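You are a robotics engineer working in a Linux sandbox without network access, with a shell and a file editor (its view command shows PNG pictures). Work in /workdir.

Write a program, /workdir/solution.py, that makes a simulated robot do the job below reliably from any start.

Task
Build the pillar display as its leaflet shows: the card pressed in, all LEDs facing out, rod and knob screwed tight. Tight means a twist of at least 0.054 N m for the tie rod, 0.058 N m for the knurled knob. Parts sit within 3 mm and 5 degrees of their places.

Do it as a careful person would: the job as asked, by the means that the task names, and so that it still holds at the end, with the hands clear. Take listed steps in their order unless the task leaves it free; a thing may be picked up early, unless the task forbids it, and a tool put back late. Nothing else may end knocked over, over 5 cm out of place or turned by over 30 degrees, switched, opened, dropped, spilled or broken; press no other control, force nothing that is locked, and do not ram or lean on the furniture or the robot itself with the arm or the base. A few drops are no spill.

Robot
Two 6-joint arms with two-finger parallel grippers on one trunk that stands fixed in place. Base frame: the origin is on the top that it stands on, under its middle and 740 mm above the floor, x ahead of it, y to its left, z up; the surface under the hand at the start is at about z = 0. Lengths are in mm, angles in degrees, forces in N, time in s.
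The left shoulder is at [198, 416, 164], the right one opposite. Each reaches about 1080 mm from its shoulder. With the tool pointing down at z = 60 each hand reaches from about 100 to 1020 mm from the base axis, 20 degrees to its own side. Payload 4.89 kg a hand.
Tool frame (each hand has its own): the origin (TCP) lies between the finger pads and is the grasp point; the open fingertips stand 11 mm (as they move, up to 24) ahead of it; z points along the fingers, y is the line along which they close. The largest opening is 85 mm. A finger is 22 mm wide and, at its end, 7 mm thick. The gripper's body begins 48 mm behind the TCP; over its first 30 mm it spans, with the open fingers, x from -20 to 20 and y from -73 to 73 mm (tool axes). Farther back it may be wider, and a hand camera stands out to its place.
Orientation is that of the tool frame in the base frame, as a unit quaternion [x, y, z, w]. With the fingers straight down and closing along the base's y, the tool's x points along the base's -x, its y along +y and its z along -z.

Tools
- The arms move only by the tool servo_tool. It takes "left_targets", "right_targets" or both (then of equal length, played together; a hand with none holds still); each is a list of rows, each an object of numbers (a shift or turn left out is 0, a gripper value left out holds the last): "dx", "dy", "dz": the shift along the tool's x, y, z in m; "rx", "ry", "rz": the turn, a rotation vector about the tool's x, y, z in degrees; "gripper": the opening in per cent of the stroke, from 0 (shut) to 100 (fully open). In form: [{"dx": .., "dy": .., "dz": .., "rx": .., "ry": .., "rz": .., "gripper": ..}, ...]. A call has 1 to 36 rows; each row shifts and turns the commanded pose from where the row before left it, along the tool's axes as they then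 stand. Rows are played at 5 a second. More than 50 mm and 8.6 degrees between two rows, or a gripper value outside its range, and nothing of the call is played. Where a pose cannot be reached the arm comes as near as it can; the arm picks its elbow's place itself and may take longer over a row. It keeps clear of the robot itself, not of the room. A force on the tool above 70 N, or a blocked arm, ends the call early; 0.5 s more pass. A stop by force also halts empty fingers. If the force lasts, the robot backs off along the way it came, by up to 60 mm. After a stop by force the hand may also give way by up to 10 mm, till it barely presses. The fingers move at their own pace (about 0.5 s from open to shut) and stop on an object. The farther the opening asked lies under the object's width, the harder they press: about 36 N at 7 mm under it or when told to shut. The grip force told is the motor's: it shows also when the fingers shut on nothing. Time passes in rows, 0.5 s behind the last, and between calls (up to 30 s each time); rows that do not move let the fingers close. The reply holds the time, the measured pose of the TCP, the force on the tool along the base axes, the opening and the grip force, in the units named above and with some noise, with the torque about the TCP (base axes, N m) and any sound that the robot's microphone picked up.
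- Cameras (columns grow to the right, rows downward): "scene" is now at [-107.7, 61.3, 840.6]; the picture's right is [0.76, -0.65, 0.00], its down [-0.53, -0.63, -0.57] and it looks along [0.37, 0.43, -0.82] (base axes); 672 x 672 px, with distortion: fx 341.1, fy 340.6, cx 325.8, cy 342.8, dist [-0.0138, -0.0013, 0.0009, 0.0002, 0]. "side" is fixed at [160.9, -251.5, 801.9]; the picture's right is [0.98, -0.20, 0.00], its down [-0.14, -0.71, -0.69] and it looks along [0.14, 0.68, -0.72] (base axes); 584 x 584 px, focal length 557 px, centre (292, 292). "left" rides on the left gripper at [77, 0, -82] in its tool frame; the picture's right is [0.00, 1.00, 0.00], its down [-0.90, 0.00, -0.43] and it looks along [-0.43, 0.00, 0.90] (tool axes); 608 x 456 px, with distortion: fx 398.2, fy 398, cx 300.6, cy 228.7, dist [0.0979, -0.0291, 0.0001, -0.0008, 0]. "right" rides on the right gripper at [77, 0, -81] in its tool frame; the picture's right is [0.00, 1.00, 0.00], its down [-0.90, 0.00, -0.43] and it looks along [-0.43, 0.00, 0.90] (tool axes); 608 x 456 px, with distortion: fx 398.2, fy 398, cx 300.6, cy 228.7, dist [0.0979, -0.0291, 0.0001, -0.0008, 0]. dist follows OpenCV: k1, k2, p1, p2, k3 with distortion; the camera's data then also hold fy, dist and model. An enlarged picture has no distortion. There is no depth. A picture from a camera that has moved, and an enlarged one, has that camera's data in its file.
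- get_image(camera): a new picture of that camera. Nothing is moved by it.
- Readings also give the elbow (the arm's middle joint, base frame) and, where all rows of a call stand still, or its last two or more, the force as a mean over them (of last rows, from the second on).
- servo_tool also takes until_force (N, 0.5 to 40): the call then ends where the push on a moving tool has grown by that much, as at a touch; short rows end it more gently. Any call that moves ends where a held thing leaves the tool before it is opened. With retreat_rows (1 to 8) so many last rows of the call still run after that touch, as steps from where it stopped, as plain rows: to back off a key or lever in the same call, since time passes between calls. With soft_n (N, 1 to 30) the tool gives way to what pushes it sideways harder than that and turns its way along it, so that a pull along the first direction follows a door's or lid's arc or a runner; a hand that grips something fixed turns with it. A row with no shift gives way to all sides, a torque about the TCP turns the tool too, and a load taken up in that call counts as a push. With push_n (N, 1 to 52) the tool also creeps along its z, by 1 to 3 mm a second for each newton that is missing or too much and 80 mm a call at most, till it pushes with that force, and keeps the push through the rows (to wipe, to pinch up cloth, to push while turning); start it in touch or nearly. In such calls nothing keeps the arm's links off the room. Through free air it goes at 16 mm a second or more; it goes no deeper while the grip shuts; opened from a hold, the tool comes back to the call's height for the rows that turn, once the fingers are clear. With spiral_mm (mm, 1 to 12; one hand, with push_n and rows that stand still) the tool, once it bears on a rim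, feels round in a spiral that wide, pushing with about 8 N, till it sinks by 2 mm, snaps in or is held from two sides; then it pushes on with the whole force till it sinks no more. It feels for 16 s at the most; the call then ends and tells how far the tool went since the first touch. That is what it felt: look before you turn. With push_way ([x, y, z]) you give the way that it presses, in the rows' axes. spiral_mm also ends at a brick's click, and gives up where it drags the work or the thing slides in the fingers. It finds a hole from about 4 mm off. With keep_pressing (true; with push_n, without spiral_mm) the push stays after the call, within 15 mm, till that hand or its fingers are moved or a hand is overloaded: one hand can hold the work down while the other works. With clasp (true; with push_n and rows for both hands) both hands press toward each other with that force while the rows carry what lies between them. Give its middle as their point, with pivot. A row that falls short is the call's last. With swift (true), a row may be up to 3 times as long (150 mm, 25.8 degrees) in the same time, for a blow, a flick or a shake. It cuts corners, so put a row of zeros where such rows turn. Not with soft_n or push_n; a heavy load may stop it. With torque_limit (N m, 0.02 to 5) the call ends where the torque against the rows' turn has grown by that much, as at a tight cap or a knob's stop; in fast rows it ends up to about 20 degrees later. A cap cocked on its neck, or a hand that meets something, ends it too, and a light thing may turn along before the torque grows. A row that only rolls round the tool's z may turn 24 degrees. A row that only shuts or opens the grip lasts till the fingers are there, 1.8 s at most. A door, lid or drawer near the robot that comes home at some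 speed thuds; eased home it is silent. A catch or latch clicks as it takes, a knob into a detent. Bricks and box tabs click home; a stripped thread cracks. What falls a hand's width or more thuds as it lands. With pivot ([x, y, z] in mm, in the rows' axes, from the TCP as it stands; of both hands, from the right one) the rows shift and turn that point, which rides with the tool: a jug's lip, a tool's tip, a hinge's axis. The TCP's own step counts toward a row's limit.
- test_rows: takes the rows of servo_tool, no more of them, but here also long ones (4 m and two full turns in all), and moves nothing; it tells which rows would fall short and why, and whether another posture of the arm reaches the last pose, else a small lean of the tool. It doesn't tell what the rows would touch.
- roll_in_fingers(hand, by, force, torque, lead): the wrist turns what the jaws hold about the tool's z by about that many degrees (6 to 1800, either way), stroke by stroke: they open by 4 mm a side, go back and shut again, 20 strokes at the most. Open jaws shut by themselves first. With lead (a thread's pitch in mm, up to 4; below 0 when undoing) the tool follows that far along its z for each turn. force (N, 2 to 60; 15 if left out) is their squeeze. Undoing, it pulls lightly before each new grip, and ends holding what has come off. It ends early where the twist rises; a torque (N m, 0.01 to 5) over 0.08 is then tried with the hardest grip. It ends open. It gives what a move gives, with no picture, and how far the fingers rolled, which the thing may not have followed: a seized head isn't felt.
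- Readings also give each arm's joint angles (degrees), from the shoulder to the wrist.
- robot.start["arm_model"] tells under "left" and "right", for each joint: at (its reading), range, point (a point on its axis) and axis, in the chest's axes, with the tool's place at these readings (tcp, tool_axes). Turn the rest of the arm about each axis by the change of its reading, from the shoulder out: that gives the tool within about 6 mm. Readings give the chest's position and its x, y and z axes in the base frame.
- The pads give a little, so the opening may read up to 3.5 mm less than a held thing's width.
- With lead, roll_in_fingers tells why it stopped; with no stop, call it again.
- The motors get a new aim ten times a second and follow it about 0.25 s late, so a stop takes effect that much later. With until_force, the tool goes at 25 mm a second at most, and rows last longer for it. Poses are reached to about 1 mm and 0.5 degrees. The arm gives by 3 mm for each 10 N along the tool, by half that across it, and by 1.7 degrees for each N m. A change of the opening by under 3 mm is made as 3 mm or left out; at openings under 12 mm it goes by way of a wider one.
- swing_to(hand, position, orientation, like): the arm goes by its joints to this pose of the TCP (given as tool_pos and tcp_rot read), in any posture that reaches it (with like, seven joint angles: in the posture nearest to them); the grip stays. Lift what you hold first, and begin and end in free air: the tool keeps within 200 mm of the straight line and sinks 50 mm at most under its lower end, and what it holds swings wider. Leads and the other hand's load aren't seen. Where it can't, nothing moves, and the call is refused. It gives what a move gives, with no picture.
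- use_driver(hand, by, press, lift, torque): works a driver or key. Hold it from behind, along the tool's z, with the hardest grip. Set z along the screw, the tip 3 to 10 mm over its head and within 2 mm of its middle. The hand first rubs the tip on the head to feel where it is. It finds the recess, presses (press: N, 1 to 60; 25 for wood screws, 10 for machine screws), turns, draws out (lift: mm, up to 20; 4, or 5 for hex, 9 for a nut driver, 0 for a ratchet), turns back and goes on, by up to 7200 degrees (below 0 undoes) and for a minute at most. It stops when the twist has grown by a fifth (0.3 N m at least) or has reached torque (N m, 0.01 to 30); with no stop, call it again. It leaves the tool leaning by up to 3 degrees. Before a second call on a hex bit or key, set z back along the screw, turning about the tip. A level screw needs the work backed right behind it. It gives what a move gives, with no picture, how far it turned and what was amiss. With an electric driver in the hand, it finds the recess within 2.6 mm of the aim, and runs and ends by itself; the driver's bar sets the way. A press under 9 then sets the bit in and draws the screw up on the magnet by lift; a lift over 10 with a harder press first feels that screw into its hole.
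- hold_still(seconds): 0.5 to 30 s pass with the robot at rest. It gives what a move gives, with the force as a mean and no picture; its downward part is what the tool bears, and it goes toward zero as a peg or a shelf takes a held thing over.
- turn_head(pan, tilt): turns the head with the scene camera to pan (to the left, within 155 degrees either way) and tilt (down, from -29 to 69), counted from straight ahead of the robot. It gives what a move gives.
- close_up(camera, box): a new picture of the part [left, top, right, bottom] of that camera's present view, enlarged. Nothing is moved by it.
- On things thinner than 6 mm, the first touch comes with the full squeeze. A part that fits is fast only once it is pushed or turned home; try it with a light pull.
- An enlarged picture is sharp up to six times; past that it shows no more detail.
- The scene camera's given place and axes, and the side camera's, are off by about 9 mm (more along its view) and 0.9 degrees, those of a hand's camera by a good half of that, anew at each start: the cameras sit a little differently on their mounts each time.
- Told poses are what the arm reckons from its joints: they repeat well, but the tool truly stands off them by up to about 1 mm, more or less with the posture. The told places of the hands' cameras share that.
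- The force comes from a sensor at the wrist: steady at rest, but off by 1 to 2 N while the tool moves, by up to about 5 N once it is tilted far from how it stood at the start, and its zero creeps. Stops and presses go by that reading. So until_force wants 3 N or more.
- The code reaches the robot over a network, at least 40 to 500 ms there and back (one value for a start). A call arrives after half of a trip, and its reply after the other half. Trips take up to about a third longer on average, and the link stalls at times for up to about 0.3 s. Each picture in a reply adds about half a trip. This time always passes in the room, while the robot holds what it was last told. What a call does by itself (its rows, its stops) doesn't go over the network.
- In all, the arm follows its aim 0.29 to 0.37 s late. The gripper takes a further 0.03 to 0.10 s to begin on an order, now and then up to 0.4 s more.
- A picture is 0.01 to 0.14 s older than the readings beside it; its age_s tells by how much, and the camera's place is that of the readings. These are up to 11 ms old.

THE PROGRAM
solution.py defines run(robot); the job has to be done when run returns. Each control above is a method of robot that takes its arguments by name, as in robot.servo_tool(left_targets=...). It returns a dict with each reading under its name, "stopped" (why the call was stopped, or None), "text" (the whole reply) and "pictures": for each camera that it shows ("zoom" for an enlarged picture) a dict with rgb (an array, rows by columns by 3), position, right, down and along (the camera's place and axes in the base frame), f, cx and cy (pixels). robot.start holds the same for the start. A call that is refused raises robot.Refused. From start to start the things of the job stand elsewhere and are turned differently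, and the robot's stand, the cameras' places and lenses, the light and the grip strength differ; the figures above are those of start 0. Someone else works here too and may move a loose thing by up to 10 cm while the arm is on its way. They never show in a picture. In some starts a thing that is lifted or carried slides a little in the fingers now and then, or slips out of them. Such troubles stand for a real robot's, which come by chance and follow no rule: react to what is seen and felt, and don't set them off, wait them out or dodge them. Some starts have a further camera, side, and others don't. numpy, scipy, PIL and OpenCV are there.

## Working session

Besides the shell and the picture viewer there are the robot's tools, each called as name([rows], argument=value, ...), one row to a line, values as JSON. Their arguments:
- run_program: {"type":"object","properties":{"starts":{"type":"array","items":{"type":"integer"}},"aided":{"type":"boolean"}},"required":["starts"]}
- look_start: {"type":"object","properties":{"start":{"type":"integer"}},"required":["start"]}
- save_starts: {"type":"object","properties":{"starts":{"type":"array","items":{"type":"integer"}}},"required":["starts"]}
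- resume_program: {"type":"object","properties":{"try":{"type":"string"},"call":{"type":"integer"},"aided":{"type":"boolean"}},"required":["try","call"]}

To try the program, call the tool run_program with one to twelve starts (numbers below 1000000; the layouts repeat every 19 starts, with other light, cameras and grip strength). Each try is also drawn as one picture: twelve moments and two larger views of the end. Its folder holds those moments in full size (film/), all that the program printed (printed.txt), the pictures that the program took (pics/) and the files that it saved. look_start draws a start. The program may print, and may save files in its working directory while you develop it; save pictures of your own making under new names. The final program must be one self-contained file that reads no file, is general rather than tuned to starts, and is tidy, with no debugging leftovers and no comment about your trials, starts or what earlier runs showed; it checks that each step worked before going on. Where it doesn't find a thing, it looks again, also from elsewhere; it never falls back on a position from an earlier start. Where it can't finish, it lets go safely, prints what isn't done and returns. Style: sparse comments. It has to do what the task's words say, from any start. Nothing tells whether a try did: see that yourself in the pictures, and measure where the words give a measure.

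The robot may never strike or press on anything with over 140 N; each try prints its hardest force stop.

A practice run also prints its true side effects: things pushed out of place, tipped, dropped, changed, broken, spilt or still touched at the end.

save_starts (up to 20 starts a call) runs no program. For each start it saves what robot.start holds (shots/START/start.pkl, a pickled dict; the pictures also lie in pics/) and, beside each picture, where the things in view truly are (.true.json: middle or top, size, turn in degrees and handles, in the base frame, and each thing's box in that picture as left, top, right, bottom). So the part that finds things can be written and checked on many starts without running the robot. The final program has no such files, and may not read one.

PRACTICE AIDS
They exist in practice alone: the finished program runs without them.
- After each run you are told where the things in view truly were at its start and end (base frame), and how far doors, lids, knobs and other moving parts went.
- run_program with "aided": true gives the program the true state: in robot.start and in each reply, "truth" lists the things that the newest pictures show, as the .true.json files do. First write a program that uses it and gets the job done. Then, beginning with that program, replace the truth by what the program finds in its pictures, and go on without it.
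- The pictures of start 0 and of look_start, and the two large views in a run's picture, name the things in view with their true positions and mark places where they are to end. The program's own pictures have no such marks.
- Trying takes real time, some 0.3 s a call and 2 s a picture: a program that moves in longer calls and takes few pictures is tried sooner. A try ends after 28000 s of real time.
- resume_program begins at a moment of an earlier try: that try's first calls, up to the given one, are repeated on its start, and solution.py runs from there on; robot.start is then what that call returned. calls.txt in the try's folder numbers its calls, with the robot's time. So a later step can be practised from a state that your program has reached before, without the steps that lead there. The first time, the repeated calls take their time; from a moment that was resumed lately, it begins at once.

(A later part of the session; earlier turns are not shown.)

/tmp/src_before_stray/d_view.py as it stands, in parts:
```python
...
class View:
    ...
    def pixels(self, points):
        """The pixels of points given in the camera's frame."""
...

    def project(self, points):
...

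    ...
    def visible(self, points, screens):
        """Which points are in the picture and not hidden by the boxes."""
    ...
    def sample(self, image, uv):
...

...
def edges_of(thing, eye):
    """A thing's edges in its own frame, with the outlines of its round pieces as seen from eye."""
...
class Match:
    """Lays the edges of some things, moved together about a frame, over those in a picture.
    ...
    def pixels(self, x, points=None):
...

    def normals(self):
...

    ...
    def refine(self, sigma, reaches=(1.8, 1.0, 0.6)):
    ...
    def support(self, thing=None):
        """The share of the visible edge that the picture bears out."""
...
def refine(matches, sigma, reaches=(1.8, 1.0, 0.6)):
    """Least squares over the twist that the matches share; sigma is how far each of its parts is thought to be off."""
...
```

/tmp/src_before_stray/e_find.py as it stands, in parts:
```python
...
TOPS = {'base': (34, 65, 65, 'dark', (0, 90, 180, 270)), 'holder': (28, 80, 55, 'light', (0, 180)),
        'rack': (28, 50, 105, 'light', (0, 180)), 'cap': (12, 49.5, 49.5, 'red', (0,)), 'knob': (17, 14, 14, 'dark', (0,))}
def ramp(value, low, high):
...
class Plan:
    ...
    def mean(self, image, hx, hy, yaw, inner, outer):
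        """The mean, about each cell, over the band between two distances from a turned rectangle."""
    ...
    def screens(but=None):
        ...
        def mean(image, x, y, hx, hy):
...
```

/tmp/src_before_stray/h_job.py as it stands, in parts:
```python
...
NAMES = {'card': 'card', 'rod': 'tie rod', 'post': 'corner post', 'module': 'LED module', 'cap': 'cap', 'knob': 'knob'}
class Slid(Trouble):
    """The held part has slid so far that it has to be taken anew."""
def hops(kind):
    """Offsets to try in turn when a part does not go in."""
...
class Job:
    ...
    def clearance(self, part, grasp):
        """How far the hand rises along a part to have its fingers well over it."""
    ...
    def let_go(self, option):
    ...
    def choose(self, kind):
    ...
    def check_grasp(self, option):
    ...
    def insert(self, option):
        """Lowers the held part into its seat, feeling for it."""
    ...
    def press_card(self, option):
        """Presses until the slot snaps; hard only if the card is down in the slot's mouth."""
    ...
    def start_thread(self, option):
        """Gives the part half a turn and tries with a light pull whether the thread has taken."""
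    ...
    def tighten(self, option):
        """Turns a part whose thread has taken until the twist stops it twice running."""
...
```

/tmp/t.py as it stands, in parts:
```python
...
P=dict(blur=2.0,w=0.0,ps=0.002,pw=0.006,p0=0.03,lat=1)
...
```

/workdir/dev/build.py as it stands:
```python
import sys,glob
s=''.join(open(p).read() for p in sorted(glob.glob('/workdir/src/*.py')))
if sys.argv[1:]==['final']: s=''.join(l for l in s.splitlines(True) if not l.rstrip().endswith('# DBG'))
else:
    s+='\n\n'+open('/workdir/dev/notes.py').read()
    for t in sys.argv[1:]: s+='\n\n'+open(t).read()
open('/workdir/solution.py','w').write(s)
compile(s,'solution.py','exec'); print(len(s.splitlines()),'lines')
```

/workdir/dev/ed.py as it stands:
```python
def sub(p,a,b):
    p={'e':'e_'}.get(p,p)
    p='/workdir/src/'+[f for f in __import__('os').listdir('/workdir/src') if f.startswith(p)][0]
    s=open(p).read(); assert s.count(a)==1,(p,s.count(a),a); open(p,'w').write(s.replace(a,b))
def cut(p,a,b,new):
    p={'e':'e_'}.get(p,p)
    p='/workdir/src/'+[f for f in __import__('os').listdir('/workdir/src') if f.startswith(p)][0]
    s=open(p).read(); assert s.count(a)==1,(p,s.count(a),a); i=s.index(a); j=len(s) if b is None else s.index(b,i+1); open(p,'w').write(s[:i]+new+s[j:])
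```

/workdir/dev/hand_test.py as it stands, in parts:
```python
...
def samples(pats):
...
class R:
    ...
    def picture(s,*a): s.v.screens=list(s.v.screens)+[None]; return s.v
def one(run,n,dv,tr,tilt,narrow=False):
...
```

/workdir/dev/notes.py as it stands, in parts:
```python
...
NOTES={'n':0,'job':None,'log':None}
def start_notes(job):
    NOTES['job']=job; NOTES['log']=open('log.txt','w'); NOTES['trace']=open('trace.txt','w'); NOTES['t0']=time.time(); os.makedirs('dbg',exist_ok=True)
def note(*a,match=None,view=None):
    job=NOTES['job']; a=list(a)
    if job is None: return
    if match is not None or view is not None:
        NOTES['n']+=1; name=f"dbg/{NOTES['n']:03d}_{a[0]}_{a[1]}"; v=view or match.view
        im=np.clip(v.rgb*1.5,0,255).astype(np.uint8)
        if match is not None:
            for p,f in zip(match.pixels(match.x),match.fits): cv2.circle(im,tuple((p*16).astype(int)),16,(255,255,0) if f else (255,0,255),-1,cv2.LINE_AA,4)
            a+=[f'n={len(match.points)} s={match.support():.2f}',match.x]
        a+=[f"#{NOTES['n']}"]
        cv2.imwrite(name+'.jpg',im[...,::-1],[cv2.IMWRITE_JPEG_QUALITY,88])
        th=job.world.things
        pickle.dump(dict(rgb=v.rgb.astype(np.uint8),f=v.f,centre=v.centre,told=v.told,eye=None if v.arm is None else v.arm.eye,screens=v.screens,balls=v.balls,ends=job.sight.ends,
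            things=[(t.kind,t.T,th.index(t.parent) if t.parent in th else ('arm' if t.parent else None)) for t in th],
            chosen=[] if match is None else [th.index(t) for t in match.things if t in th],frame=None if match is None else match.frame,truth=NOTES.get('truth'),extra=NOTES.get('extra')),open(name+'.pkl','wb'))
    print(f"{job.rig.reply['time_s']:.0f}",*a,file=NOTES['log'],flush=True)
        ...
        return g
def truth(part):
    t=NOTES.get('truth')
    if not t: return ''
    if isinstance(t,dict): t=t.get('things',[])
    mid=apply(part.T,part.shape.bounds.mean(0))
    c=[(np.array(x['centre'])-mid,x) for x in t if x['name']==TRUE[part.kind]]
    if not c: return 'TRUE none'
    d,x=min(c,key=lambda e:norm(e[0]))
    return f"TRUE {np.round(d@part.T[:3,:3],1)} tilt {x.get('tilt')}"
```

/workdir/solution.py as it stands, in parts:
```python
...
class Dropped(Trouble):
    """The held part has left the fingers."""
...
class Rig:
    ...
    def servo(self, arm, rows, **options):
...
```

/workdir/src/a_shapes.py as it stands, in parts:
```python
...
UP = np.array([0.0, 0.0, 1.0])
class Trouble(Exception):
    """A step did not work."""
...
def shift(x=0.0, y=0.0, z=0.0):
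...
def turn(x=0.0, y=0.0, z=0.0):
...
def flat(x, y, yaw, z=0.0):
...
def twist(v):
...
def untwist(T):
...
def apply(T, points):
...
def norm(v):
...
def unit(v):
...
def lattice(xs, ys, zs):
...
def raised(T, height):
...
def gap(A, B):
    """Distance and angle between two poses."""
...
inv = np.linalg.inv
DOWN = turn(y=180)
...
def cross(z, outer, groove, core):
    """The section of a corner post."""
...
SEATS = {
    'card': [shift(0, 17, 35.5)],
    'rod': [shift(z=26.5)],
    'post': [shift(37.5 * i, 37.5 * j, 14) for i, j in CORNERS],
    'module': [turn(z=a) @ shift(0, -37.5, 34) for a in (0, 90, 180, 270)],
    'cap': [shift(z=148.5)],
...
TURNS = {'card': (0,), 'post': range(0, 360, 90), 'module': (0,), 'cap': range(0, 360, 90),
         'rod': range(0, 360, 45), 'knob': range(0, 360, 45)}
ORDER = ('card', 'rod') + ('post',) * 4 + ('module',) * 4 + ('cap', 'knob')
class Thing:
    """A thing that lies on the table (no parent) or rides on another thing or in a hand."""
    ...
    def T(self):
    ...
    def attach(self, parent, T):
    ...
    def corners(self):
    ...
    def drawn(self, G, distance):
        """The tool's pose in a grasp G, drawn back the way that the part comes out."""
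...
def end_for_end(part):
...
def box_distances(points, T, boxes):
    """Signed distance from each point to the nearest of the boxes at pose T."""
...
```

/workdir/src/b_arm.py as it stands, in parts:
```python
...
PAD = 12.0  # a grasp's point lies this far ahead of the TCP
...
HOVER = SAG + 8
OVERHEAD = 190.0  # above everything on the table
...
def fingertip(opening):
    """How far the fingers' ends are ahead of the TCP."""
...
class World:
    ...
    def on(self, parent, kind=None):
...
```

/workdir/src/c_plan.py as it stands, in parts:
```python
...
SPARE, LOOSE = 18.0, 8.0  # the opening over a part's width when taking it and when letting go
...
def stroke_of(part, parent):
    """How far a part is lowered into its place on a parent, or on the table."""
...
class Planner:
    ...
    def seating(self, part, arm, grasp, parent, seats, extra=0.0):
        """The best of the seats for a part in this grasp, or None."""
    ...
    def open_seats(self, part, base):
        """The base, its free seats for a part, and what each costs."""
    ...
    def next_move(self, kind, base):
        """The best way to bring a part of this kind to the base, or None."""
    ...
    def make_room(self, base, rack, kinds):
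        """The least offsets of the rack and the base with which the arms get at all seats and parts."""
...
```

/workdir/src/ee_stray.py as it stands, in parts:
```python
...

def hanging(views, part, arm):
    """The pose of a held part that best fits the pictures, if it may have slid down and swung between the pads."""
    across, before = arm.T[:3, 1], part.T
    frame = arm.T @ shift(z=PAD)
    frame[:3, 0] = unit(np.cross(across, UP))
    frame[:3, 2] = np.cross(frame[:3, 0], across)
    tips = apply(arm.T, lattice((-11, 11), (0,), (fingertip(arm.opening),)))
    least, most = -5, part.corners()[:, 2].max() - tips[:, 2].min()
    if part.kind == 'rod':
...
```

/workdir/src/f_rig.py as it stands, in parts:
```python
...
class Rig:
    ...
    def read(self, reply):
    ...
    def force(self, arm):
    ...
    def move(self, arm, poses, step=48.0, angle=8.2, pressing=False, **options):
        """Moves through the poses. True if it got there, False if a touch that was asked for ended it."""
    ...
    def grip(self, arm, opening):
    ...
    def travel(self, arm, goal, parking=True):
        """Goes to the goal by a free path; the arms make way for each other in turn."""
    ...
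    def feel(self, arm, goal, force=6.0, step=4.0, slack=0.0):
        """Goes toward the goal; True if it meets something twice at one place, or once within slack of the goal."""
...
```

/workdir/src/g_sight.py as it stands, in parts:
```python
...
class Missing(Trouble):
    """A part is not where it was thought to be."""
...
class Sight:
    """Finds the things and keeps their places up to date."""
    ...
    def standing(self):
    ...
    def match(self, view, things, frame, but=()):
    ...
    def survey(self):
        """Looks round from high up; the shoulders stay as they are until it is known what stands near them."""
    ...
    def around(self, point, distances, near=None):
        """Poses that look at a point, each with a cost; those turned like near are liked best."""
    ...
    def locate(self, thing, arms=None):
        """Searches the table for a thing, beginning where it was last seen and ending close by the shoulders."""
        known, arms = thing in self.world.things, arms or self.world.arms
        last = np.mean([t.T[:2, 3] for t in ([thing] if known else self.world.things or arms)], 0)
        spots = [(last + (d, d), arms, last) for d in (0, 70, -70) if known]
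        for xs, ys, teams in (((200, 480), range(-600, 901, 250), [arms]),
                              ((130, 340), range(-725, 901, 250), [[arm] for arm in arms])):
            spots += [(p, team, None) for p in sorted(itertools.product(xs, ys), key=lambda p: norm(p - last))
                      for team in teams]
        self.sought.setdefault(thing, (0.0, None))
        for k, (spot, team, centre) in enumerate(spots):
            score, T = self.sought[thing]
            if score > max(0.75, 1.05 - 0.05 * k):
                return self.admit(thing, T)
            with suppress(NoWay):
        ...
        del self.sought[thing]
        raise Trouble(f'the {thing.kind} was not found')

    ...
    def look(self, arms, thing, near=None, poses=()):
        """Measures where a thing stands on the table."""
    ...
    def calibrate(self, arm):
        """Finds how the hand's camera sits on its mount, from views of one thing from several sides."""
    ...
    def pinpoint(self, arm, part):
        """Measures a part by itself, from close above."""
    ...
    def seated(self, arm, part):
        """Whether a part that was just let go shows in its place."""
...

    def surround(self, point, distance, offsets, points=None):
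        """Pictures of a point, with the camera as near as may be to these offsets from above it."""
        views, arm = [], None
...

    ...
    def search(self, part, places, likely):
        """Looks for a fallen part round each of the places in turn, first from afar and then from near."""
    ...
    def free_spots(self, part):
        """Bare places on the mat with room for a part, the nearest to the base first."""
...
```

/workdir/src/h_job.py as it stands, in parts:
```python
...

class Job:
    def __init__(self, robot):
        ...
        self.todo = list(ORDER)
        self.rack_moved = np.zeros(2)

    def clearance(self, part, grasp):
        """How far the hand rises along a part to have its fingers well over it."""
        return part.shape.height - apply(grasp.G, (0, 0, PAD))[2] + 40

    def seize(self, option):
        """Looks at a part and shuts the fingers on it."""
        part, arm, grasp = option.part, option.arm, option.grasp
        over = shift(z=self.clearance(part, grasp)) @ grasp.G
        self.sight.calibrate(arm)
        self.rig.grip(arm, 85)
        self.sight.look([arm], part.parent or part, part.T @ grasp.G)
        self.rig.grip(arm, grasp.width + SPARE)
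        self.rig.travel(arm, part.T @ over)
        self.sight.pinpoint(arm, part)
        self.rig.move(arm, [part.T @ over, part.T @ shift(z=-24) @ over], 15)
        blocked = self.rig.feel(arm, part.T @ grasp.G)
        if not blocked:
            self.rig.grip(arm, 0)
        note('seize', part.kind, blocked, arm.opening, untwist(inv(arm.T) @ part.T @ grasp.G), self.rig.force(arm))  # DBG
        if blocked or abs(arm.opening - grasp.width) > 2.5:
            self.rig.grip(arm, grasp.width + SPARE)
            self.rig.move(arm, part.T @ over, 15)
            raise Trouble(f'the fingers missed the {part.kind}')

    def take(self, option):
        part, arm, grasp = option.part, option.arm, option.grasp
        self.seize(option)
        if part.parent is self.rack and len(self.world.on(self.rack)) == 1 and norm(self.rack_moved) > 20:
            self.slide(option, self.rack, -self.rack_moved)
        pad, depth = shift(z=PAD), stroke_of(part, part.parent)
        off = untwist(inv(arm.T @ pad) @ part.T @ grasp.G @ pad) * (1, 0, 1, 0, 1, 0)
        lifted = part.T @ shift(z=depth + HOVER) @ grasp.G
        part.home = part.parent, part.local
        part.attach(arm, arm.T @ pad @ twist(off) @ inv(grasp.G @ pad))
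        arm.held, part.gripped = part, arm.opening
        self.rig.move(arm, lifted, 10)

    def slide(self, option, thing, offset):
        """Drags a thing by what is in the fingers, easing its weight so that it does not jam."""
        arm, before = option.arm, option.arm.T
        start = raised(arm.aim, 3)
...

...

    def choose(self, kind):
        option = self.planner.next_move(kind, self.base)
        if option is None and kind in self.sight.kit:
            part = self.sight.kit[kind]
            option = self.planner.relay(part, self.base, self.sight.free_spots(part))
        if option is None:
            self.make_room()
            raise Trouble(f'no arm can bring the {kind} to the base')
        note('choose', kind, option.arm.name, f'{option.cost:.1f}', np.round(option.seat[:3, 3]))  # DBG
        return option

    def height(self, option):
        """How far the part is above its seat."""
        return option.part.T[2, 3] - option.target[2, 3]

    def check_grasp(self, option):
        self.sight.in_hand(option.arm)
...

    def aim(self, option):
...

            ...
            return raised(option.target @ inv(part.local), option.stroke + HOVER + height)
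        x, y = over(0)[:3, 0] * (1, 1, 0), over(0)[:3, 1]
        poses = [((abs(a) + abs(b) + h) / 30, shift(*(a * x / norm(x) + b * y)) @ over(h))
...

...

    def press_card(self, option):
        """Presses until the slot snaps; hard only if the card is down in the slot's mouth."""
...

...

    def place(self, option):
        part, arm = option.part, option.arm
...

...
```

View /tmp/a.png

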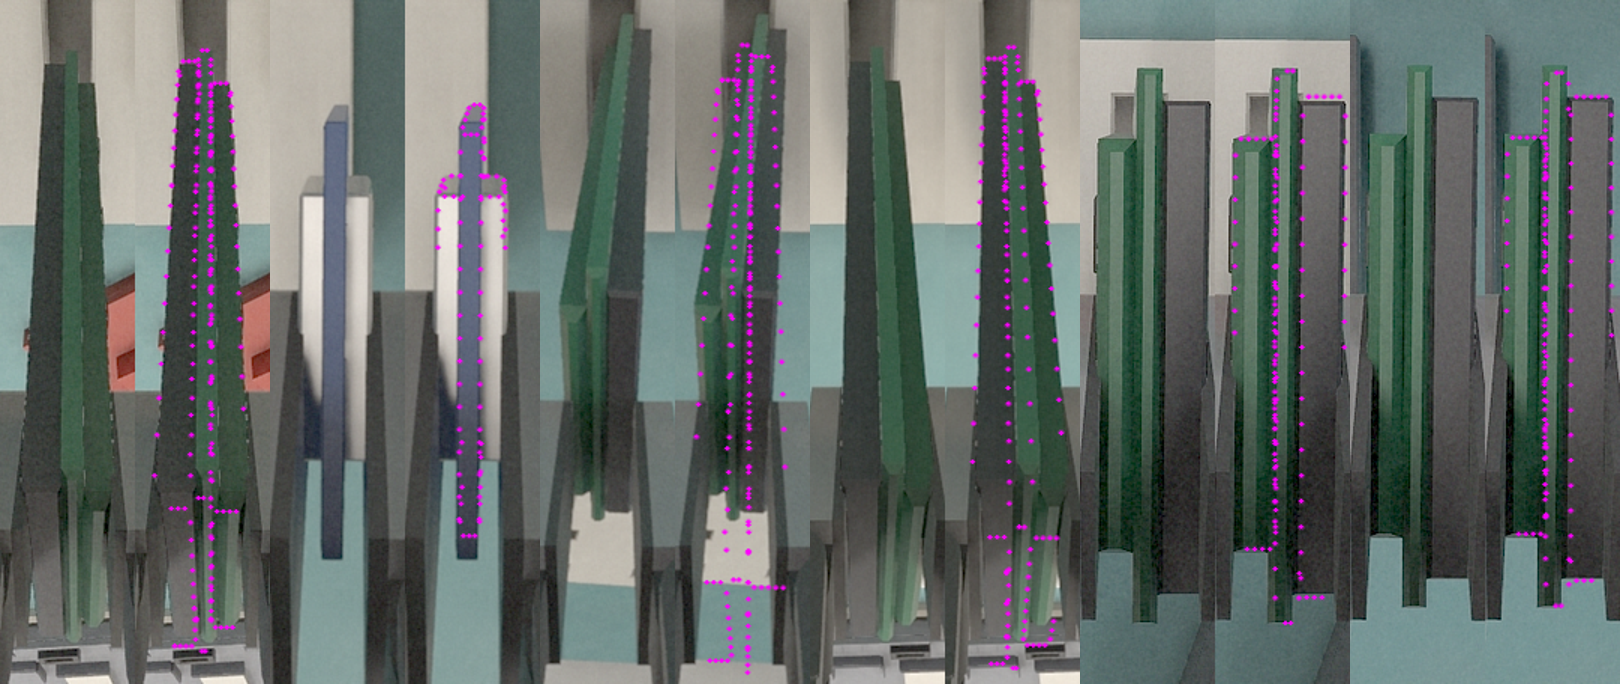

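```bash
cd /workdir && python3 - <<'E'
import sys; sys.path.insert(0,'dev')
from ed import *
cut('ee','def hanging',None,'''def brightness_within(match, part, grid):
    """For each twist, how much of a dark part's ends would lie on something much brighter than the part."""
    points = apply(part.T, np.concatenate([lattice(np.linspace(a[0] + 1, b[0] - 1, 9), ((a[1] + b[1]) / 2,),
                                                   (a[2] + 1, a[2] + 8, b[2] - 8, b[2] - 1)) for a, b in part.shape.boxes]))
    points = apply(inv(match.frame), points[match.view.visible(points, [])])
    if len(points) < 5:
        return 0.0
    uv = np.array([match.pixels(x + match.x, points) for x in grid])
    level = np.log(match.view.sample(match.view.smooth, uv).min(-1) + 8)
    return ramp(level - np.median(level), 0.5, 0.9).mean(1)


def hanging(views, part, arm):
    """The pose of a held part that best fits the pictures, if it may have slid down and swung between the pads."""
    across, before = arm.T[:3, 1], part.T
    frame = arm.T @ shift(z=PAD)
    frame[:3, 0] = unit(np.cross(across, UP))
    frame[:3, 2] = np.cross(frame[:3, 0], across)
    tips = apply(arm.T, lattice((-11, 11), (0,), (fingertip(arm.opening),)))
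    least, most = -5, part.corners()[:, 2].max() - tips[:, 2].min()
    if part.kind == 'rod':
        least, most = (most - 36, most) if arm.opening < 9 else (least, most - 33)
    firm, swings = abs(arm.opening - arm.gripped) < 0.8, np.arange(-10, 10.1, 0.4) if part.shape.height > 50 else (0,)
    grid, found = lattice(np.arange(-3, 3, 0.5), swings, (0,)) @ np.eye(6)[[2, 4, 5]], []
    for view in views:
        view.told = views[-1].told
    for anchor in np.arange(least, max(most, 1) + 2, 6.0):
        ghost = Thing(part.kind, raised(before, -anchor))
        matches = [m for m in (Match(view, [ghost], frame) for view in views) if len(m.points) >= 5]
        refine(matches, (0, 1, 0, 0.7 if firm else 2, 0, 1), (1.2, 0.6) if firm else (2.5, 1.2, 0.6))
        slide, swing = np.abs(anchor - grid[:, 2]), np.abs(grid[:, 4])
        score = firm * (P['p0'] * (slide < 1.1) * (swing < 0.7) - P['ps'] * slide) - P['pw'] * swing - P['pq'] * swing ** 2 / (2 + slide)
        for m in matches:
            strength = m.view.strength(np.array([m.pixels(x + m.x) for x in grid]), m.normals(), 1.25)
            crossing = np.abs(m.tangents[:, 1]) > 0.7
            score += (strength[:, crossing].sum(1) / (crossing.sum() + 3) + 0.7 * strength[:, ~crossing].mean(1)
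                      - (P['d'] * brightness_within(m, ghost, grid) if part.kind == 'module' else 0)) / len(matches)
        found += [(score.max(), frame @ twist(grid[score.argmax()]) @ inv(frame) @ ghost.T)] if matches else []
    ghost = Thing(part.kind, max(found, key=lambda f: f[0], default=(0, before))[1])
    matches = [Match(view, [ghost], frame, along=across) for view in views]
    refine(matches, (0.4, 0, 1, 0, 0.5, 0), (1.2, 0.6))
    return matches[-1].change @ ghost.T
''')
E
cat > dev/hand3.py <<'E'
import sys; sys.path.insert(0,'/workdir/dev')
from hand_test import *
lib.P=P=dict(p0=0.03,ps=0.002,pw=0.003,pq=0.01,d=1.0)
def in_hand(self,arm):
    part=arm.held; v=self.rig.picture(); v.screens.pop(); arm.gripped=part.gripped
    if part.kind=='rod' and arm.opening==10: arm.opening=arm.gripped=12
    part.attach(arm,hanging([v],part,arm)); return 0
Sight.in_hand=in_hand
D=list(samples(['034','032','030_start12','030_start15']))
for a in sys.argv[1:]:
  Q=dict(P); P.update(eval(f'dict({a})')); S={}
  for run,n,dv,tr,tilt in D:
    k,sup,e,t,dt=one(run,n,dv,tr,tilt); bad=np.abs(e).max()>2.6 or abs(t-tilt)>2.6
    S.setdefault(k+('S' if run<'034' else 'X'),[]).append((bad,dt))
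    if bad and 'show' in P and (run<'034' or k=='module'): print(run,n,k,f'slide {dv[2]+tr[2]:.0f} err',e,f'tilt {t:.1f}/{tilt}')
  print(a,{k:f'{sum(b for b,_ in v)}/{len(v)}' for k,v in S.items()},flush=True); P.clear(); P.update(Q)
E
(python3 dev/hand3.py "show=1" "d=2.5" > /tmp/h1 &  python3 dev/hand3.py "pq=0.02,pw=0" "p0=0.06" > /tmp/h2; wait); cat /tmp/h1 /tmp/h2
```

```text
034_start45 99 module slide -17 err [0.07 1.25 4.55] tilt 6.7/9
034_start47 99 module slide -12 err [-8.15  0.35 16.72] tilt 7.4/11
034_start47 104 module slide -18 err [ 2.51 -0.05 -3.29] tilt 1.1/0
034_start51 67 module slide -20 err [ 3.05 -0.83 -1.93] tilt 0.8/0
034_start51 111 module slide -22 err [-6.78 -1.39 -5.35] tilt 8.1/1
034_start52 85 module slide -22 err [3.82 0.16 5.01] tilt 5.1/0
032_start41 44 card slide -6 err [-0.85 -0.13  8.33] tilt 3.9/5
032_start41 109 module slide -26 err [ 3.85 -2.37  2.43] tilt 0.8/7
032_start41 111 module slide -27 err [ 9.47 -4.75  5.45] tilt 4.8/9
030_start15 83 module slide -2 err [3.75 0.9  2.46] tilt 4.1/1
show=1 {'cardX': '2/6', 'rodX': '4/5', 'postX': '8/35', 'moduleX': '6/24', 'capX': '1/7', 'cardS': '1/28', 'rodS': '0/13', 'postS': '0/50', 'moduleS': '3/48', 'capS': '0/11', 'knobS': '0/11'}
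d=2.5 {'cardX': '2/6', 'rodX': '4/5', 'postX': '8/35', 'moduleX': '6/24', 'capX': '1/7', 'cardS': '1/28', 'rodS': '0/13', 'postS': '0/50', 'moduleS': '15/48', 'capS': '0/11', 'knobS': '0/11'}
pq=0.02,pw=0 {'cardX': '2/6', 'rodX': '4/5', 'postX': '8/35', 'moduleX': '6/24', 'capX': '1/7', 'cardS': '1/28', 'rodS': '0/13', 'postS': '0/50', 'moduleS': '2/48', 'capS': '0/11', 'knobS': '0/11'}
p0=0.06 {'cardX': '2/6', 'rodX': '4/5', 'postX': '8/35', 'moduleX': '6/24', 'capX': '1/7', 'cardS': '1/28', 'rodS': '0/13', 'postS': '0/50', 'moduleS': '3/48', 'capS': '0/11', 'knobS': '0/11'}
```

```bash
cd /workdir && python3 - <<'E'
import sys; sys.path.insert(0,'dev')
from ed import *
sub('ee',"score = firm * (P['p0'] * (slide < 1.1) * (swing < 0.7) - P['ps'] * slide) - P['pw'] * swing - P['pq'] * swing ** 2 / (2 + slide)",
 "score = firm * (0.03 * (slide < 1.1) * (swing < 0.7) - 0.002 * slide) - 0.02 * swing ** 2 / (2 + slide)")
sub('ee',"P['d'] * brightness","0.8 * brightness")
sub('g','''    def surround(self''','''    def has_moved(self, arm, thing):
        """Whether what the hand's camera sees of a thing plainly differs from where it should be."""
        match = self.match(self.rig.picture(arm), self.firm(thing), level(thing.T))
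        match.search((4, 4, 0, 0, 0, 0)).refine((2, 2, 1, 0.3, 0.3, 1))
        note('there', thing.kind, match=match)  # DBG
        return len(match.points) > 60 and match.support() < 0.25

    def surround(self''')
sub('g','''        raise Trouble(f'the {thing.kind} was not found')''','''        raise (Missing if thing.kind in SEATS else Trouble)(f'the {thing.kind} was not found')''')
cut('h','    def clearance(self','    def slide(self','''    def clearance(self, part, grasp):
        """How far the hand draws back from a grasp to have its fingers well over the part."""
        return part.corners()[:, 2].max() - apply(part.T @ grasp.G, (0, 0, PAD))[2] + 40

    def seize(self, option):
        """Looks at a part and shuts the fingers on it."""
        part, arm, grasp = option.part, option.arm, option.grasp
        height = self.clearance(part, grasp)
        self.sight.calibrate(arm)
        if not part.astray:
            self.rig.grip(arm, 85)
            self.sight.look([arm], part.parent or part, part.T @ grasp.G)
        self.rig.grip(arm, grasp.width + SPARE)
        self.rig.travel(arm, part.drawn(grasp.G, height))
        self.sight.pinpoint(arm, part)
        self.rig.move(arm, [part.drawn(grasp.G, h) for h in (height, height - 24)], 15)
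        blocked = self.rig.feel(arm, part.T @ grasp.G)
        if not blocked:
            self.rig.grip(arm, 0)
        note('seize', part.kind, blocked, arm.opening, untwist(inv(arm.T) @ part.T @ grasp.G), self.rig.force(arm))  # DBG
        if blocked or abs(arm.opening - grasp.width) > 2.5:
            self.rig.grip(arm, grasp.width + SPARE)
            self.rig.move(arm, part.drawn(grasp.G, height), 15)
            raise Missing(f'the fingers missed the {part.kind}')

    def take(self, option):
        """Takes a part and lifts it; True if it had fallen into its seat and could be finished where it was."""
        part, arm, grasp = option.part, option.arm, option.grasp
        self.seize(option)
        if part.parent is self.rack and len(self.world.on(self.rack)) == 1 and norm(self.rack_moved) > 20:
            self.slide(option, self.rack, -self.rack_moved)
        pad, depth = shift(z=PAD), stroke_of(part, part.parent) + part.sunk
        off = untwist(inv(arm.T @ pad) @ part.T @ grasp.G @ pad) * (1, 0, 1, 0, 1, 0)
        lifted = part.drawn(grasp.G, depth + HOVER)
        entered = option.parent is self.base and misfit(part, raised(option.target, self.height(option))) < 3
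        if not part.astray:
            part.home = part.parent, part.local
        part.attach(arm, arm.T @ pad @ twist(off) @ inv(grasp.G @ pad))
        part.views, part.sunk, arm.held, arm.gripped = [], 0, part, arm.opening
        if entered and self.height(option) < option.stroke + 1.5 and self.holds(option):
            return True
        self.rig.move(arm, lifted, 10)
        return False

''')
cut('h','    def choose(self','    def height(self','''    def choose(self, kind):
        option = self.planner.next_move(kind, self.base)
        loose = [t for t in self.world.things if t.kind == kind and t.parent is None]
        if option is None and loose:
            plan = self.planner.rescue if loose[0].astray else self.planner.relay
            option = plan(loose[0], self.base, self.sight.free_spots(loose[0]))
        if option is None:
            self.make_room()
            raise Trouble(f'no arm can bring the {kind} to the base')
        note('choose', kind, option.arm.name, f'{option.cost:.1f}', option.parent and option.parent.kind, np.round(option.seat[:3, 3]), option.grasp.width, f'{gap(option.grasp.G[:3, :3].T @ UP * np.eye(4)[0, 0], 0) if 0 else math.degrees(math.acos(-option.grasp.G[2, 2])):.0f}')  # DBG
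        return option

''')
sub('h',"{gap(option.grasp.G[:3, :3].T @ UP * np.eye(4)[0, 0], 0) if 0 else math.degrees(math.acos(-option.grasp.G[2, 2])):.0f}","{math.degrees(math.acos(min(1, -option.grasp.G[2, 2]))):.0f}")
cut('h','    def check_grasp(self','    def press_card','''    def check_grasp(self, option, limit):
        self.sight.in_hand(option.arm)
        slid = (inv(option.part.local) - option.grasp.G)[2, 3]
        if option.parent is self.base and slid > limit:
            raise Slid(f'the {option.part.kind} slid {slid:.0f} mm in the fingers')

    def aim(self, option):
        """Measures the seat and the held part from beside the seat, then goes over it."""
        part, arm = option.part, option.arm

        def over(height):
            return raised(option.target @ inv(part.local), option.stroke + HOVER + height)
        if option.parent is None:
            self.rig.travel(arm, over(0))
        else:
            y = over(0)[:3, 1]
            poses = [((abs(a) + abs(b) + h) / 30, shift(*(a * unit(np.cross(UP, y)) + b * y)) @ over(h))
                     for a in (0, -40) for b in (22, -22, 50, -50) for h in (5, 35)]
            self.sight.look([arm], option.parent, over(0), poses)
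        self.check_grasp(option, 8 if part.kind == 'card' else math.inf)
        self.rig.travel(arm, over(0))

    def insert(self, option):
        """Lowers the held part into its seat, feeling for it."""
        part, arm = option.part, option.arm
        height = option.stroke + 2
        for k, hop in enumerate(hops(part.kind) if option.parent else [(0, 0)]):
            goal = option.target @ shift(*hop) @ inv(part.local)
            self.rig.feel(arm, raised(goal, height + 3))
            note('over', part.kind, hop, untwist(inv(option.target @ shift(*hop)) @ part.T))  # DBG
            touched = self.rig.feel(arm, raised(goal, -8), 6, 3.5, 10)
            note('touch', part.kind, touched, untwist(inv(option.target) @ part.T), self.rig.force(arm), truth(part))  # DBG
            if not touched or k == 0 and option.parent and self.sight.has_moved(arm, option.parent):
                break
            height = self.height(option)
            if self.holds(option):
                return
            self.rig.move(arm, raised(arm.aim, 3))
        self.rig.move(arm, raised(arm.aim, max(option.stroke - self.height(option), 0) + HOVER), 10)
        raise Trouble(f'the {part.kind} does not go in')

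    def holds(self, option):
        """Finishes what the first touch began, and tells whether the part may be let go."""
        kind, height = option.part.kind, self.height(option)
        if option.parent is self.base and kind == 'card':
            return self.press_card(option)
        if option.parent is self.base and kind in ('rod', 'knob'):
            return self.start_thread(option)
        if kind != 'cap' and 4 < height < min(option.stroke - 8, 30):
            self.rig.feel(option.arm, raised(option.arm.aim, -height - 8), 12, 3.5, 10)
            self.rig.move(option.arm, raised(option.arm.aim, 1.5))
            return True
        return height < (4 if option.parent else 12)

''')
sub('h',"a * unit(np.cross(UP, y)) + b * y","a * unit(np.cross(UP, y)) + b * y")
cut('h','    def place(self',None,'''    def release(self, option):
        """Lets go of a part that is down in its place, and checks that it stays there."""
        part, arm, fitted = option.part, option.arm, option.parent is self.base
        arm.held = None
        part.attach(option.parent, option.target)
        if fitted and part.kind in ('rod', 'knob'):
            good = self.tighten(option)
            self.let_go(option)
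        else:
            self.let_go(option)
            good = fitted and part.kind == 'card' or self.sight.seated(arm, part)
        if not good or part.parent is None and part.kind not in TOPS:
            self.lose(part)
        elif fitted:
            self.todo.remove(part.kind)

    def refuge(self, option, at_home):
        """Where the held part can be stood for a new grasp: where it came from, or on the bare table."""
        part, arm, grasp = option.part, option.arm, option.grasp
        places = [(part.home[0], [part.home[1] @ turn(z=a) for a in TURNS[part.kind]])]
        if part.kind not in ('card', 'rod'):
            spots = self.sight.free_spots(part)[:8]
            places += [(None, [flat(*spot, a) for spot in spots for a in range(0, 360, 45)])] if spots else []
        options = (self.planner.seating(part, arm, grasp, *place) for place in (places if at_home else places[::-1]))
        return next(filter(None, options), option)

    def deliver(self, option):
        """Places the held part; after a failure it tries afresh, and in the end stands the part somewhere safe."""
        part, arm, grasp = option.part, option.arm, option.grasp
        for attempt in range(8):
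            try:
                if attempt == 0 and part.upright:
                    self.check_grasp(option, 7 if part.shape.height < 100 else 14)
                self.aim(option)
                return self.insert(option) or option
            except Trouble as trouble:
                if isinstance(trouble, Dropped):
                    raise
                print(f'Trying again: {trouble}.')
                note('trouble', trouble)  # DBG
                onward = attempt < 3 and option.parent is self.base and not isinstance(trouble, Slid)
            onward = onward and self.planner.seating(part, arm, grasp, *self.planner.open_seats(part, self.base))
            option = onward or self.refuge(option, attempt % 3 < 2 if attempt > 3 else attempt != 2)
        raise Trouble(f'the {part.kind} cannot be set down')

    def lose(self, part):
        """Strikes a part off what is known, so that it is looked for next."""
        part.attach(None, part.T)
        self.world.things.remove(part)
        self.lost = part

    def recover(self):
        """Finds the lost part; it may be in a seat, in its holder or anywhere around."""
        part, (parent, local) = self.lost, self.lost.home or (None, self.lost.local)
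        home, last = local if parent is None else parent.T @ local, part.T[:2, 3]
        seats = [self.base.T @ S for S in self.planner.open_seats(part, self.base)[1]]
        places = [last]
        for place in [home[:2, 3], self.base.T[:2, 3]] + [last + 230 * turn(z=a)[:2, 0] for a in range(0, 360, 60)]:
            places += [place] if norm(places - place).min() > 130 else []
        likely = [home, level(part.T)] + seats[::len(TURNS[part.kind])]
        part.local = self.sight.search(part, places, likely)
        if part.kind in ('post', 'module') and part.T[2, 2] < -0.3:
            part.local = part.T @ end_for_end(part)
        self.world.things.append(part)
        self.lost, part.home = None, (parent, local)
        seat = min((self.base.T @ S for S in self.planner.open_seats(part, self.base)[1]), key=lambda S: misfit(part, S))
        if misfit(part, seat) < 4 and part.kind in ('post', 'module', 'cap'):
            part.attach(self.base, seat)
            part.views = []
            self.todo.remove(part.kind)
        elif parent and min(misfit(part, parent.T @ local @ turn(z=a)) for a in range(0, 360, 90)) < 7:
            part.attach(parent, part.T)
        elif part.kind in TOPS and misfit(part, level(part.T)) < 3:
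            part.local, part.views = level(part.T), []
        elif part.upright:
            under = [t for t in self.sight.standing() if box_distances(part.T[:3, 3], t.T, t.shape.boxes) < 45]
            part.sunk = max([stroke_of(part, t) for t in under] + [0])
        note('found', part.kind, part.parent and part.parent.kind, part.astray, part.sunk, untwist(part.T), truth(part))  # DBG

    def step(self):
        if self.lost:
            return self.recover()
        option = self.choose(self.todo[0])
        part, arm = option.part, option.arm
        try:
            self.release(option if self.take(option) else self.deliver(option))
        except Dropped:
            note('dropped', part.kind, part.T[:3, 3])  # DBG
            arm.held = None
            self.lose(part)
            self.rig.grip(arm, option.grasp.width + LOOSE)
            self.rig.move(arm, raised(arm.aim, max(OVERHEAD - arm.T[2, 3], 40)), 15)
            raise
        except Missing:
            if part.parent:
                self.sight.look([arm], part.parent)
            self.lose(part)
            raise

    def loosen(self):
        """Opens fingers that were left shut."""
        for arm in self.world.arms:
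            if arm.shut and arm.held is None:
                self.rig.grip(arm, arm.opening + LOOSE)

    def persist(self, action, attempts=6):
        for attempt in range(attempts):
            try:
                return action()
            except Trouble as trouble:
                if attempt == attempts - 1 or any(arm.held for arm in self.world.arms):
                    raise
                print(f'Trying again: {trouble}.')
                note('trouble', trouble)  # DBG
                self.loosen()

    def build(self):
        self.sight.survey()
        self.persist(self.prepare)
        for _ in range(5 * len(ORDER)):
            if not self.todo:
                return
            self.persist(self.step)
        raise Trouble('too many attempts have failed')

    def withdraw(self):
        """Lowers what is still held until it is borne, lets go and raises the hands."""
        for arm in self.world.arms:
            with suppress(Trouble):
                if arm.held:
                    self.rig.feel(arm, raised(arm.aim, -arm.held.corners()[:, 2].min() - 8), 5)
            arm.held = None
            with suppress(Trouble):
                self.loosen()
                if arm.T[2, 3] < OVERHEAD + 70:
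                    self.rig.move(arm, raised(arm.aim, OVERHEAD + 70 - arm.T[2, 3]), 15)


def run(robot):
    job = Job(robot)
    start_notes(job)  # DBG
    try:
        job.build()
        print('The pillar display is built.')
    except (Trouble, robot.Refused) as trouble:
        print(f'Stopped: {trouble}. Not done:', ', '.join(NAMES[kind] for kind in job.todo))
    job.withdraw()
''')
sub('h','''        self.rack_moved = np.zeros(2)
''','''        self.rack_moved, self.lost = np.zeros(2), None
''')
sub('h','''class Job:''','''def misfit(part, T):
    """How far a part's outermost points are from where they would be at pose T."""
    points = lattice(*part.shape.bounds.T) * ((0, 0, 1) if part.shape.rounds else 1)
    return norm(apply(part.T, points) - apply(T, points)).max()


class Job:''')
sub('h','''            x, y = over''' if 0 else '''a * unit(np.cross(UP, y)) + b * y''','''a * unit(np.cross(UP, y)) + b * y''')
s=open('dev/notes.py').read()
s=s.replace('def note(*a,match=None,view=None):','def note(*a,match=None,view=None,more=None,pose=None,extra=None):')
s=s.replace("extra=NOTES.get('extra'))","extra=extra or NOTES.get('extra'),pose=pose,more=[dict(rgb=w.rgb.astype(np.uint8),f=w.f,centre=w.centre,T=w.T,screens=w.screens,balls=w.balls) for w in more or []])")
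s=s.replace("        cv2.imwrite(name","""        if pose is not None:
            g=Thing(a[1],pose)
            for p,q in v.project(apply(pose,edges_of(g,v.T[:3,3]))): cv2.line(im,tuple((p*16).astype(int)),tuple((q*16).astype(int)),(255,255,0),1,cv2.LINE_AA,4)
        cv2.imwrite(name""")
s=s.replace("def truth(part):\n","def truth(part,T=None):\n    if T is not None: part=Thing(part.kind,T)\n")
open('dev/notes.py','w').write(s)
E
python3 - <<'E'
import sys; sys.path.insert(0,'/workdir/dev')
from lib import *
print(DOWN[:3,:3], np.cross(UP,DOWN[:3,1]))
E
```

```text
[[-1.  0.  0.]
 [ 0.  1.  0.]
 [-0.  0. -1.]] [-1.  0.  0.]
```

```bash
cd /workdir && cat > dev/inject.py <<'E'
import copy,traceback
PLAN=dict(drop=0.33,slide=0.3,kinds=None)
def run(robot):
    job=Job(robot); start_notes(job); rig=job.rig
    rng=np.random.default_rng(int(abs(robot.start['right_tool_pos'][1])*10+robot.start['pictures']['scene']['rgb'].sum()%1000))
    S=dict(mode=None,done=set(),stage='')
    take,move,aim,insert=job.take,rig.move,job.aim,job.insert
    def drop(arm):
        S['mode']=None; note('INJECT drop',arm.held.kind,np.round(arm.T[:3,3]))
        rig.servo(arm,[{'gripper':min((arm.opening+4)/0.852,100)},{},{},{},{},{}]); rig.servo(arm,[{'gripper':0}])
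        raise Dropped('injected')
    def take2(o):
        part,arm,kind=o.part,o.arm,o.part.kind; S['stage']='take'; S['mode']=None
        fresh=id(part) not in S['done']; u=rng.random(); w0=(PLAN['kinds'] or {}).get(kind,1)
        if fresh and u<PLAN['slide'] and kind not in('cap','knob'):
            G=o.grasp; s=rng.uniform(0.15,1)*{'card':15,'rod':42,'post':27,'module':24}[kind]
            aside=apply(G.G,(0,0,PAD))[0]; w=rng.uniform(-1,1)*s/12
            fake=copy.copy(G); fake.G=shift(z=s)@G.G@shift(z=PAD)@turn(y=w)@shift(z=-PAD)
            if kind=='module':
                P=apply(shift(z=s)@G.G,(0,0,PAD)); w=-math.copysign(rng.uniform(0.1,0.4)*s,aside); fake.G=shift(*P)@turn(y=-w)@shift(*-P)@shift(z=s)@G.G
            if kind=='rod' and s>26: fake.width=6
            o.grasp=fake
            try: r=take(o)
            finally: o.grasp=G
            S['done'].add(id(part)); part.local=part.local@fake.G@inv(G.G); note('INJECT slide',kind,f'{s:.0f} {w:.1f}'); return r
        r=take(o); S['done'].add(id(part))
        if fresh and rng.random()<PLAN['drop']*w0: S['mode']=rng.choice(['lift','travel','travel','seat'])
        if S['mode']=='lift' : move(arm,shift(*rng.uniform(-4,4,2),rng.uniform(-15,5))@arm.aim); drop(arm)
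        return r
    def move2(arm,poses,*a,**k):
        P=np.array(poses).reshape(-1,4,4)
        if S['mode']=='travel' and arm.held and len(P)>4:
            move(arm,P[:rng.integers(1,len(P))],*a,**k); drop(arm)
        return move(arm,poses,*a,**k)
    def insert2(o):
        if S['mode']: drop(o.arm)
        return insert(o)
    job.take,rig.move,job.insert=take2,move2,insert2
    try: job.build(); print('built')
    except Trouble as t: print('Stopped',t,job.todo); note('STOP',t)
    except Exception: print(traceback.format_exc()[-900:]); note('CRASH')
    job.withdraw()
E
cat > dev/chk.py <<'E'
import sys,glob,re
for d in sorted(glob.glob(f'/workdir/runs/{sys.argv[1]}*')):
    print('==',d.split('/')[-1])
    L=open(d+'/log.txt').read().splitlines(); prev=''
    for l in L:
        w=l.split(); k=w[1]; nums=lambda s:[float(x) for x in re.findall(r'-?\d+\.?\d*',s)]
        B=re.findall(r'\[([^\]]*)\]',l); s=re.search(r' s=([\d.]+)',l); s=float(s.group(1)) if s else 1
        T=re.search(r'TRUE \[([^\]]*)\] tilt (\d+)',l); bad=T and (max(map(abs,nums(T.group(1))))>3.0 or int(T.group(2))>3)
        show= k in('trouble','dropped','room','far','near','found','slide','INJECT','STOP','CRASH','pin2') and not (k=='room' and '[0. 0.] [0. 0.]' in l) \
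          or k=='survey' and min(nums(l)[-5:])<0.86 or k=='eye' and float(w[-1])>0.3 or k=='look' and s<0.55 or k in('seated','pin') and (s<0.42 or bad) and not (k=='pin' and '-0.' in w[3]) \
          or k=='hand' and (w[3]=='2' or bad) or k=='over' and '(0, 0)' not in l and '(0, 0)' in prev or k=='card' and w[2] in ('25','38') or k=='leaflet' and 'None' in l \
          or k=='choose' and w[5]!='base' or k=='pull' and float(w[-1])<3 or k=='there' and s<0.35 or k=='seize' and w[3]=='True'
        if k=='over': prev=l
        if k=='trouble' and 'injected' in l or k=='dropped' and 'INJECT' in last: show=False
        last=l
        if show:
            l=re.sub(r' n=\d+ s=[\d.]+ \[[^\]]*\]','',l) if k in('hand',) else re.sub(r'(s=[\d.]+) \[[^\]]*\]',r'\1',l)
            l=re.sub(r'(\d\.\d)\d+',r'\1',l) if k in('hand','found','pin','pin2','over','seize') else l
            print(re.sub(r'\[ ','[',re.sub(r' +',' ',l))[:130])
    print('rolls',[int(float(re.search(r'([\d.]+) \[',l).group(1))) for l in L if ' roll ' in l],'locates',sum(' locate ' in l for l in L),'hops',sum(' over ' in l and '(0, 0)' not in l for l in L),'end',L[-1][:40])
E
python3 dev/build.py dev/inject.py && python3 -m pyflakes solution.py 2>/dev/null | head; python3 -c "import solution"
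```

```text
2311 lines
```

run_program(starts=[44,48], aided=true)

```text
start 44: the program ran to its end; ended at 1168 s after 451 calls; force stops 0; side effects: none; picture: runs/035_start44/film.png
truly, at the start (base frame, mm): pillar base middle [347.0, 459.0, 21.0], turned -54.0 degrees; corner post middle [354.0, 747.0, 75.0], turned -115.0 degrees; corner post middle [331.0, 697.0, 75.0], turned -115.0 degrees; corner post middle [412.0, 720.0, 75.0], turned -115.0 degrees; corner post middle [389.0, 670.0, 75.0], turned -115.0 degrees; narrow led module middle [243.0, 287.0, 64.0], turned -92.0 degrees; narrow led module middle [297.0, 285.0, 64.0], turned -92.0 degrees; narrow led module middle [351.0, 283.0, 64.0], turned -92.0 degrees; narrow led module middle [405.0, 280.0, 64.0], turned -92.0 degrees; pillar cap middle [362.0, 136.0, 13.0], turned 34.0 degrees; player card middle [366.0, 620.0, 34.0], turned -115.0 degrees; tie rod middle [306.0, 650.0, 83.0], turned -115.0 degrees; knurled knob middle [562.0, 204.0, 9.0], turned 6.0 degrees; pillar leaflet middle [618.0, 461.0, 133.0], turned -88.0 degrees; magnet foot middle [312.0, -14.0, 18.0], turned -90.0 degrees; side lock middle [409.0, -38.0, 16.0], turned -90.0 degrees
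truly, at the end (base frame, mm): pillar base middle [347.0, 459.0, 21.0], turned -54.0 degrees; corner post middle [355.0, 512.0, 85.0], turned -144.0 degrees; corner post middle [399.0, 451.0, 85.0], turned -143.0 degrees; corner post middle [295.0, 467.0, 85.0], turned -143.0 degrees; corner post middle [339.0, 407.0, 85.0], turned -144.0 degrees; narrow led module middle [377.0, 482.0, 94.0], turned 126.0 degrees; narrow led module middle [370.0, 429.0, 94.0], turned 37.0 degrees; narrow led module middle [325.0, 490.0, 94.0], turned -144.0 degrees; narrow led module middle [317.0, 437.0, 94.0], turned -54.0 degrees; pillar cap middle [348.0, 459.0, 161.0], turned 127.0 degrees; player card middle [361.0, 469.0, 65.0], turned -53.0 degrees; tie rod middle [347.0, 459.0, 105.0], turned -139.0 degrees; knurled knob middle [347.0, 459.0, 183.0], turned 110.0 degrees; module holder middle [339.0, 282.0, 14.0], turned -91.0 degrees; pillar leaflet middle [618.0, 461.0, 133.0], turned -88.0 degrees; post holder middle [360.0, 683.0, 14.0], turned -115.0 degrees
Trying again: the card slid 12 mm in the fingers.
Trying again: injected.
Trying again: injected.
Trying again: the post slid 21 mm in the fingers.
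Trying again: injected.
built

start 48: the program ran to its end; ended at 1551 s after 659 calls; force stops 0; side effects: none; picture: runs/035_start48/film.png
truly, at the start (base frame, mm): pillar base middle [300.0, 470.0, 21.0], turned -92.0 degrees; corner post middle [280.0, 762.0, 75.0], turned -91.0 degrees; corner post middle [279.0, 707.0, 75.0], turned -91.0 degrees; corner post middle [344.0, 761.0, 75.0], turned -91.0 degrees; corner post middle [343.0, 706.0, 75.0], turned -91.0 degrees; narrow led module middle [237.0, 284.0, 64.0], turned -94.0 degrees; narrow led module middle [291.0, 280.0, 64.0], turned -94.0 degrees; narrow led module middle [345.0, 277.0, 64.0], turned -94.0 degrees; narrow led module middle [399.0, 274.0, 64.0], turned -94.0 degrees; pillar cap middle [343.0, 129.0, 13.0], turned -83.0 degrees; player card middle [343.0, 651.0, 34.0], turned -91.0 degrees; tie rod middle [276.0, 654.0, 83.0], turned -91.0 degrees; knurled knob middle [416.0, 445.0, 9.0], turned 126.0 degrees; carrying handle middle [471.0, -70.0, 26.0], turned -90.0 degrees; module holder middle [318.0, 279.0, 14.0], turned -94.0 degrees; side lock middle [409.0, -38.0, 16.0], turned -90.0 degrees
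truly, at the end (base frame, mm): pillar base middle [300.0, 470.0, 21.0], turned -92.0 degrees; corner post middle [336.0, 431.0, 85.0], turned 178.0 degrees; corner post middle [339.0, 506.0, 85.0], turned -92.0 degrees; corner post middle [261.0, 434.0, 85.0], turned -3.0 degrees; corner post middle [264.0, 509.0, 85.0], turned -92.0 degrees; narrow led module middle [338.0, 468.0, 94.0], turned 87.0 degrees; narrow led module middle [302.0, 508.0, 94.0], turned 177.0 degrees; narrow led module middle [299.0, 432.0, 94.0], turned -2.0 degrees; narrow led module middle [263.0, 472.0, 94.0], turned -92.0 degrees; pillar cap middle [300.0, 469.0, 161.0], turned -2.0 degrees; player card middle [317.0, 469.0, 65.0], turned -92.0 degrees; tie rod middle [300.0, 470.0, 105.0], turned -140.0 degrees; knurled knob middle [300.0, 470.0, 183.0], turned 137.0 degrees; module holder middle [335.0, 278.0, 14.0], turned -93.0 degrees; post holder middle [311.0, 706.0, 14.0], turned -91.0 degrees; pillar leaflet middle [585.0, 597.0, 133.0], turned -99.0 degrees
Trying again: the rod slid 38 mm in the fingers.
Trying again: injected.
Trying again: the module slid 19 mm in the fingers.
Trying again: the module does not go in.
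Trying again: the module does not go in.
Trying again: the module slid 17 mm in the fingers.
Trying again: the module slid 22 mm in the fingers.
Trying again: the cap left the fingers.
built
```

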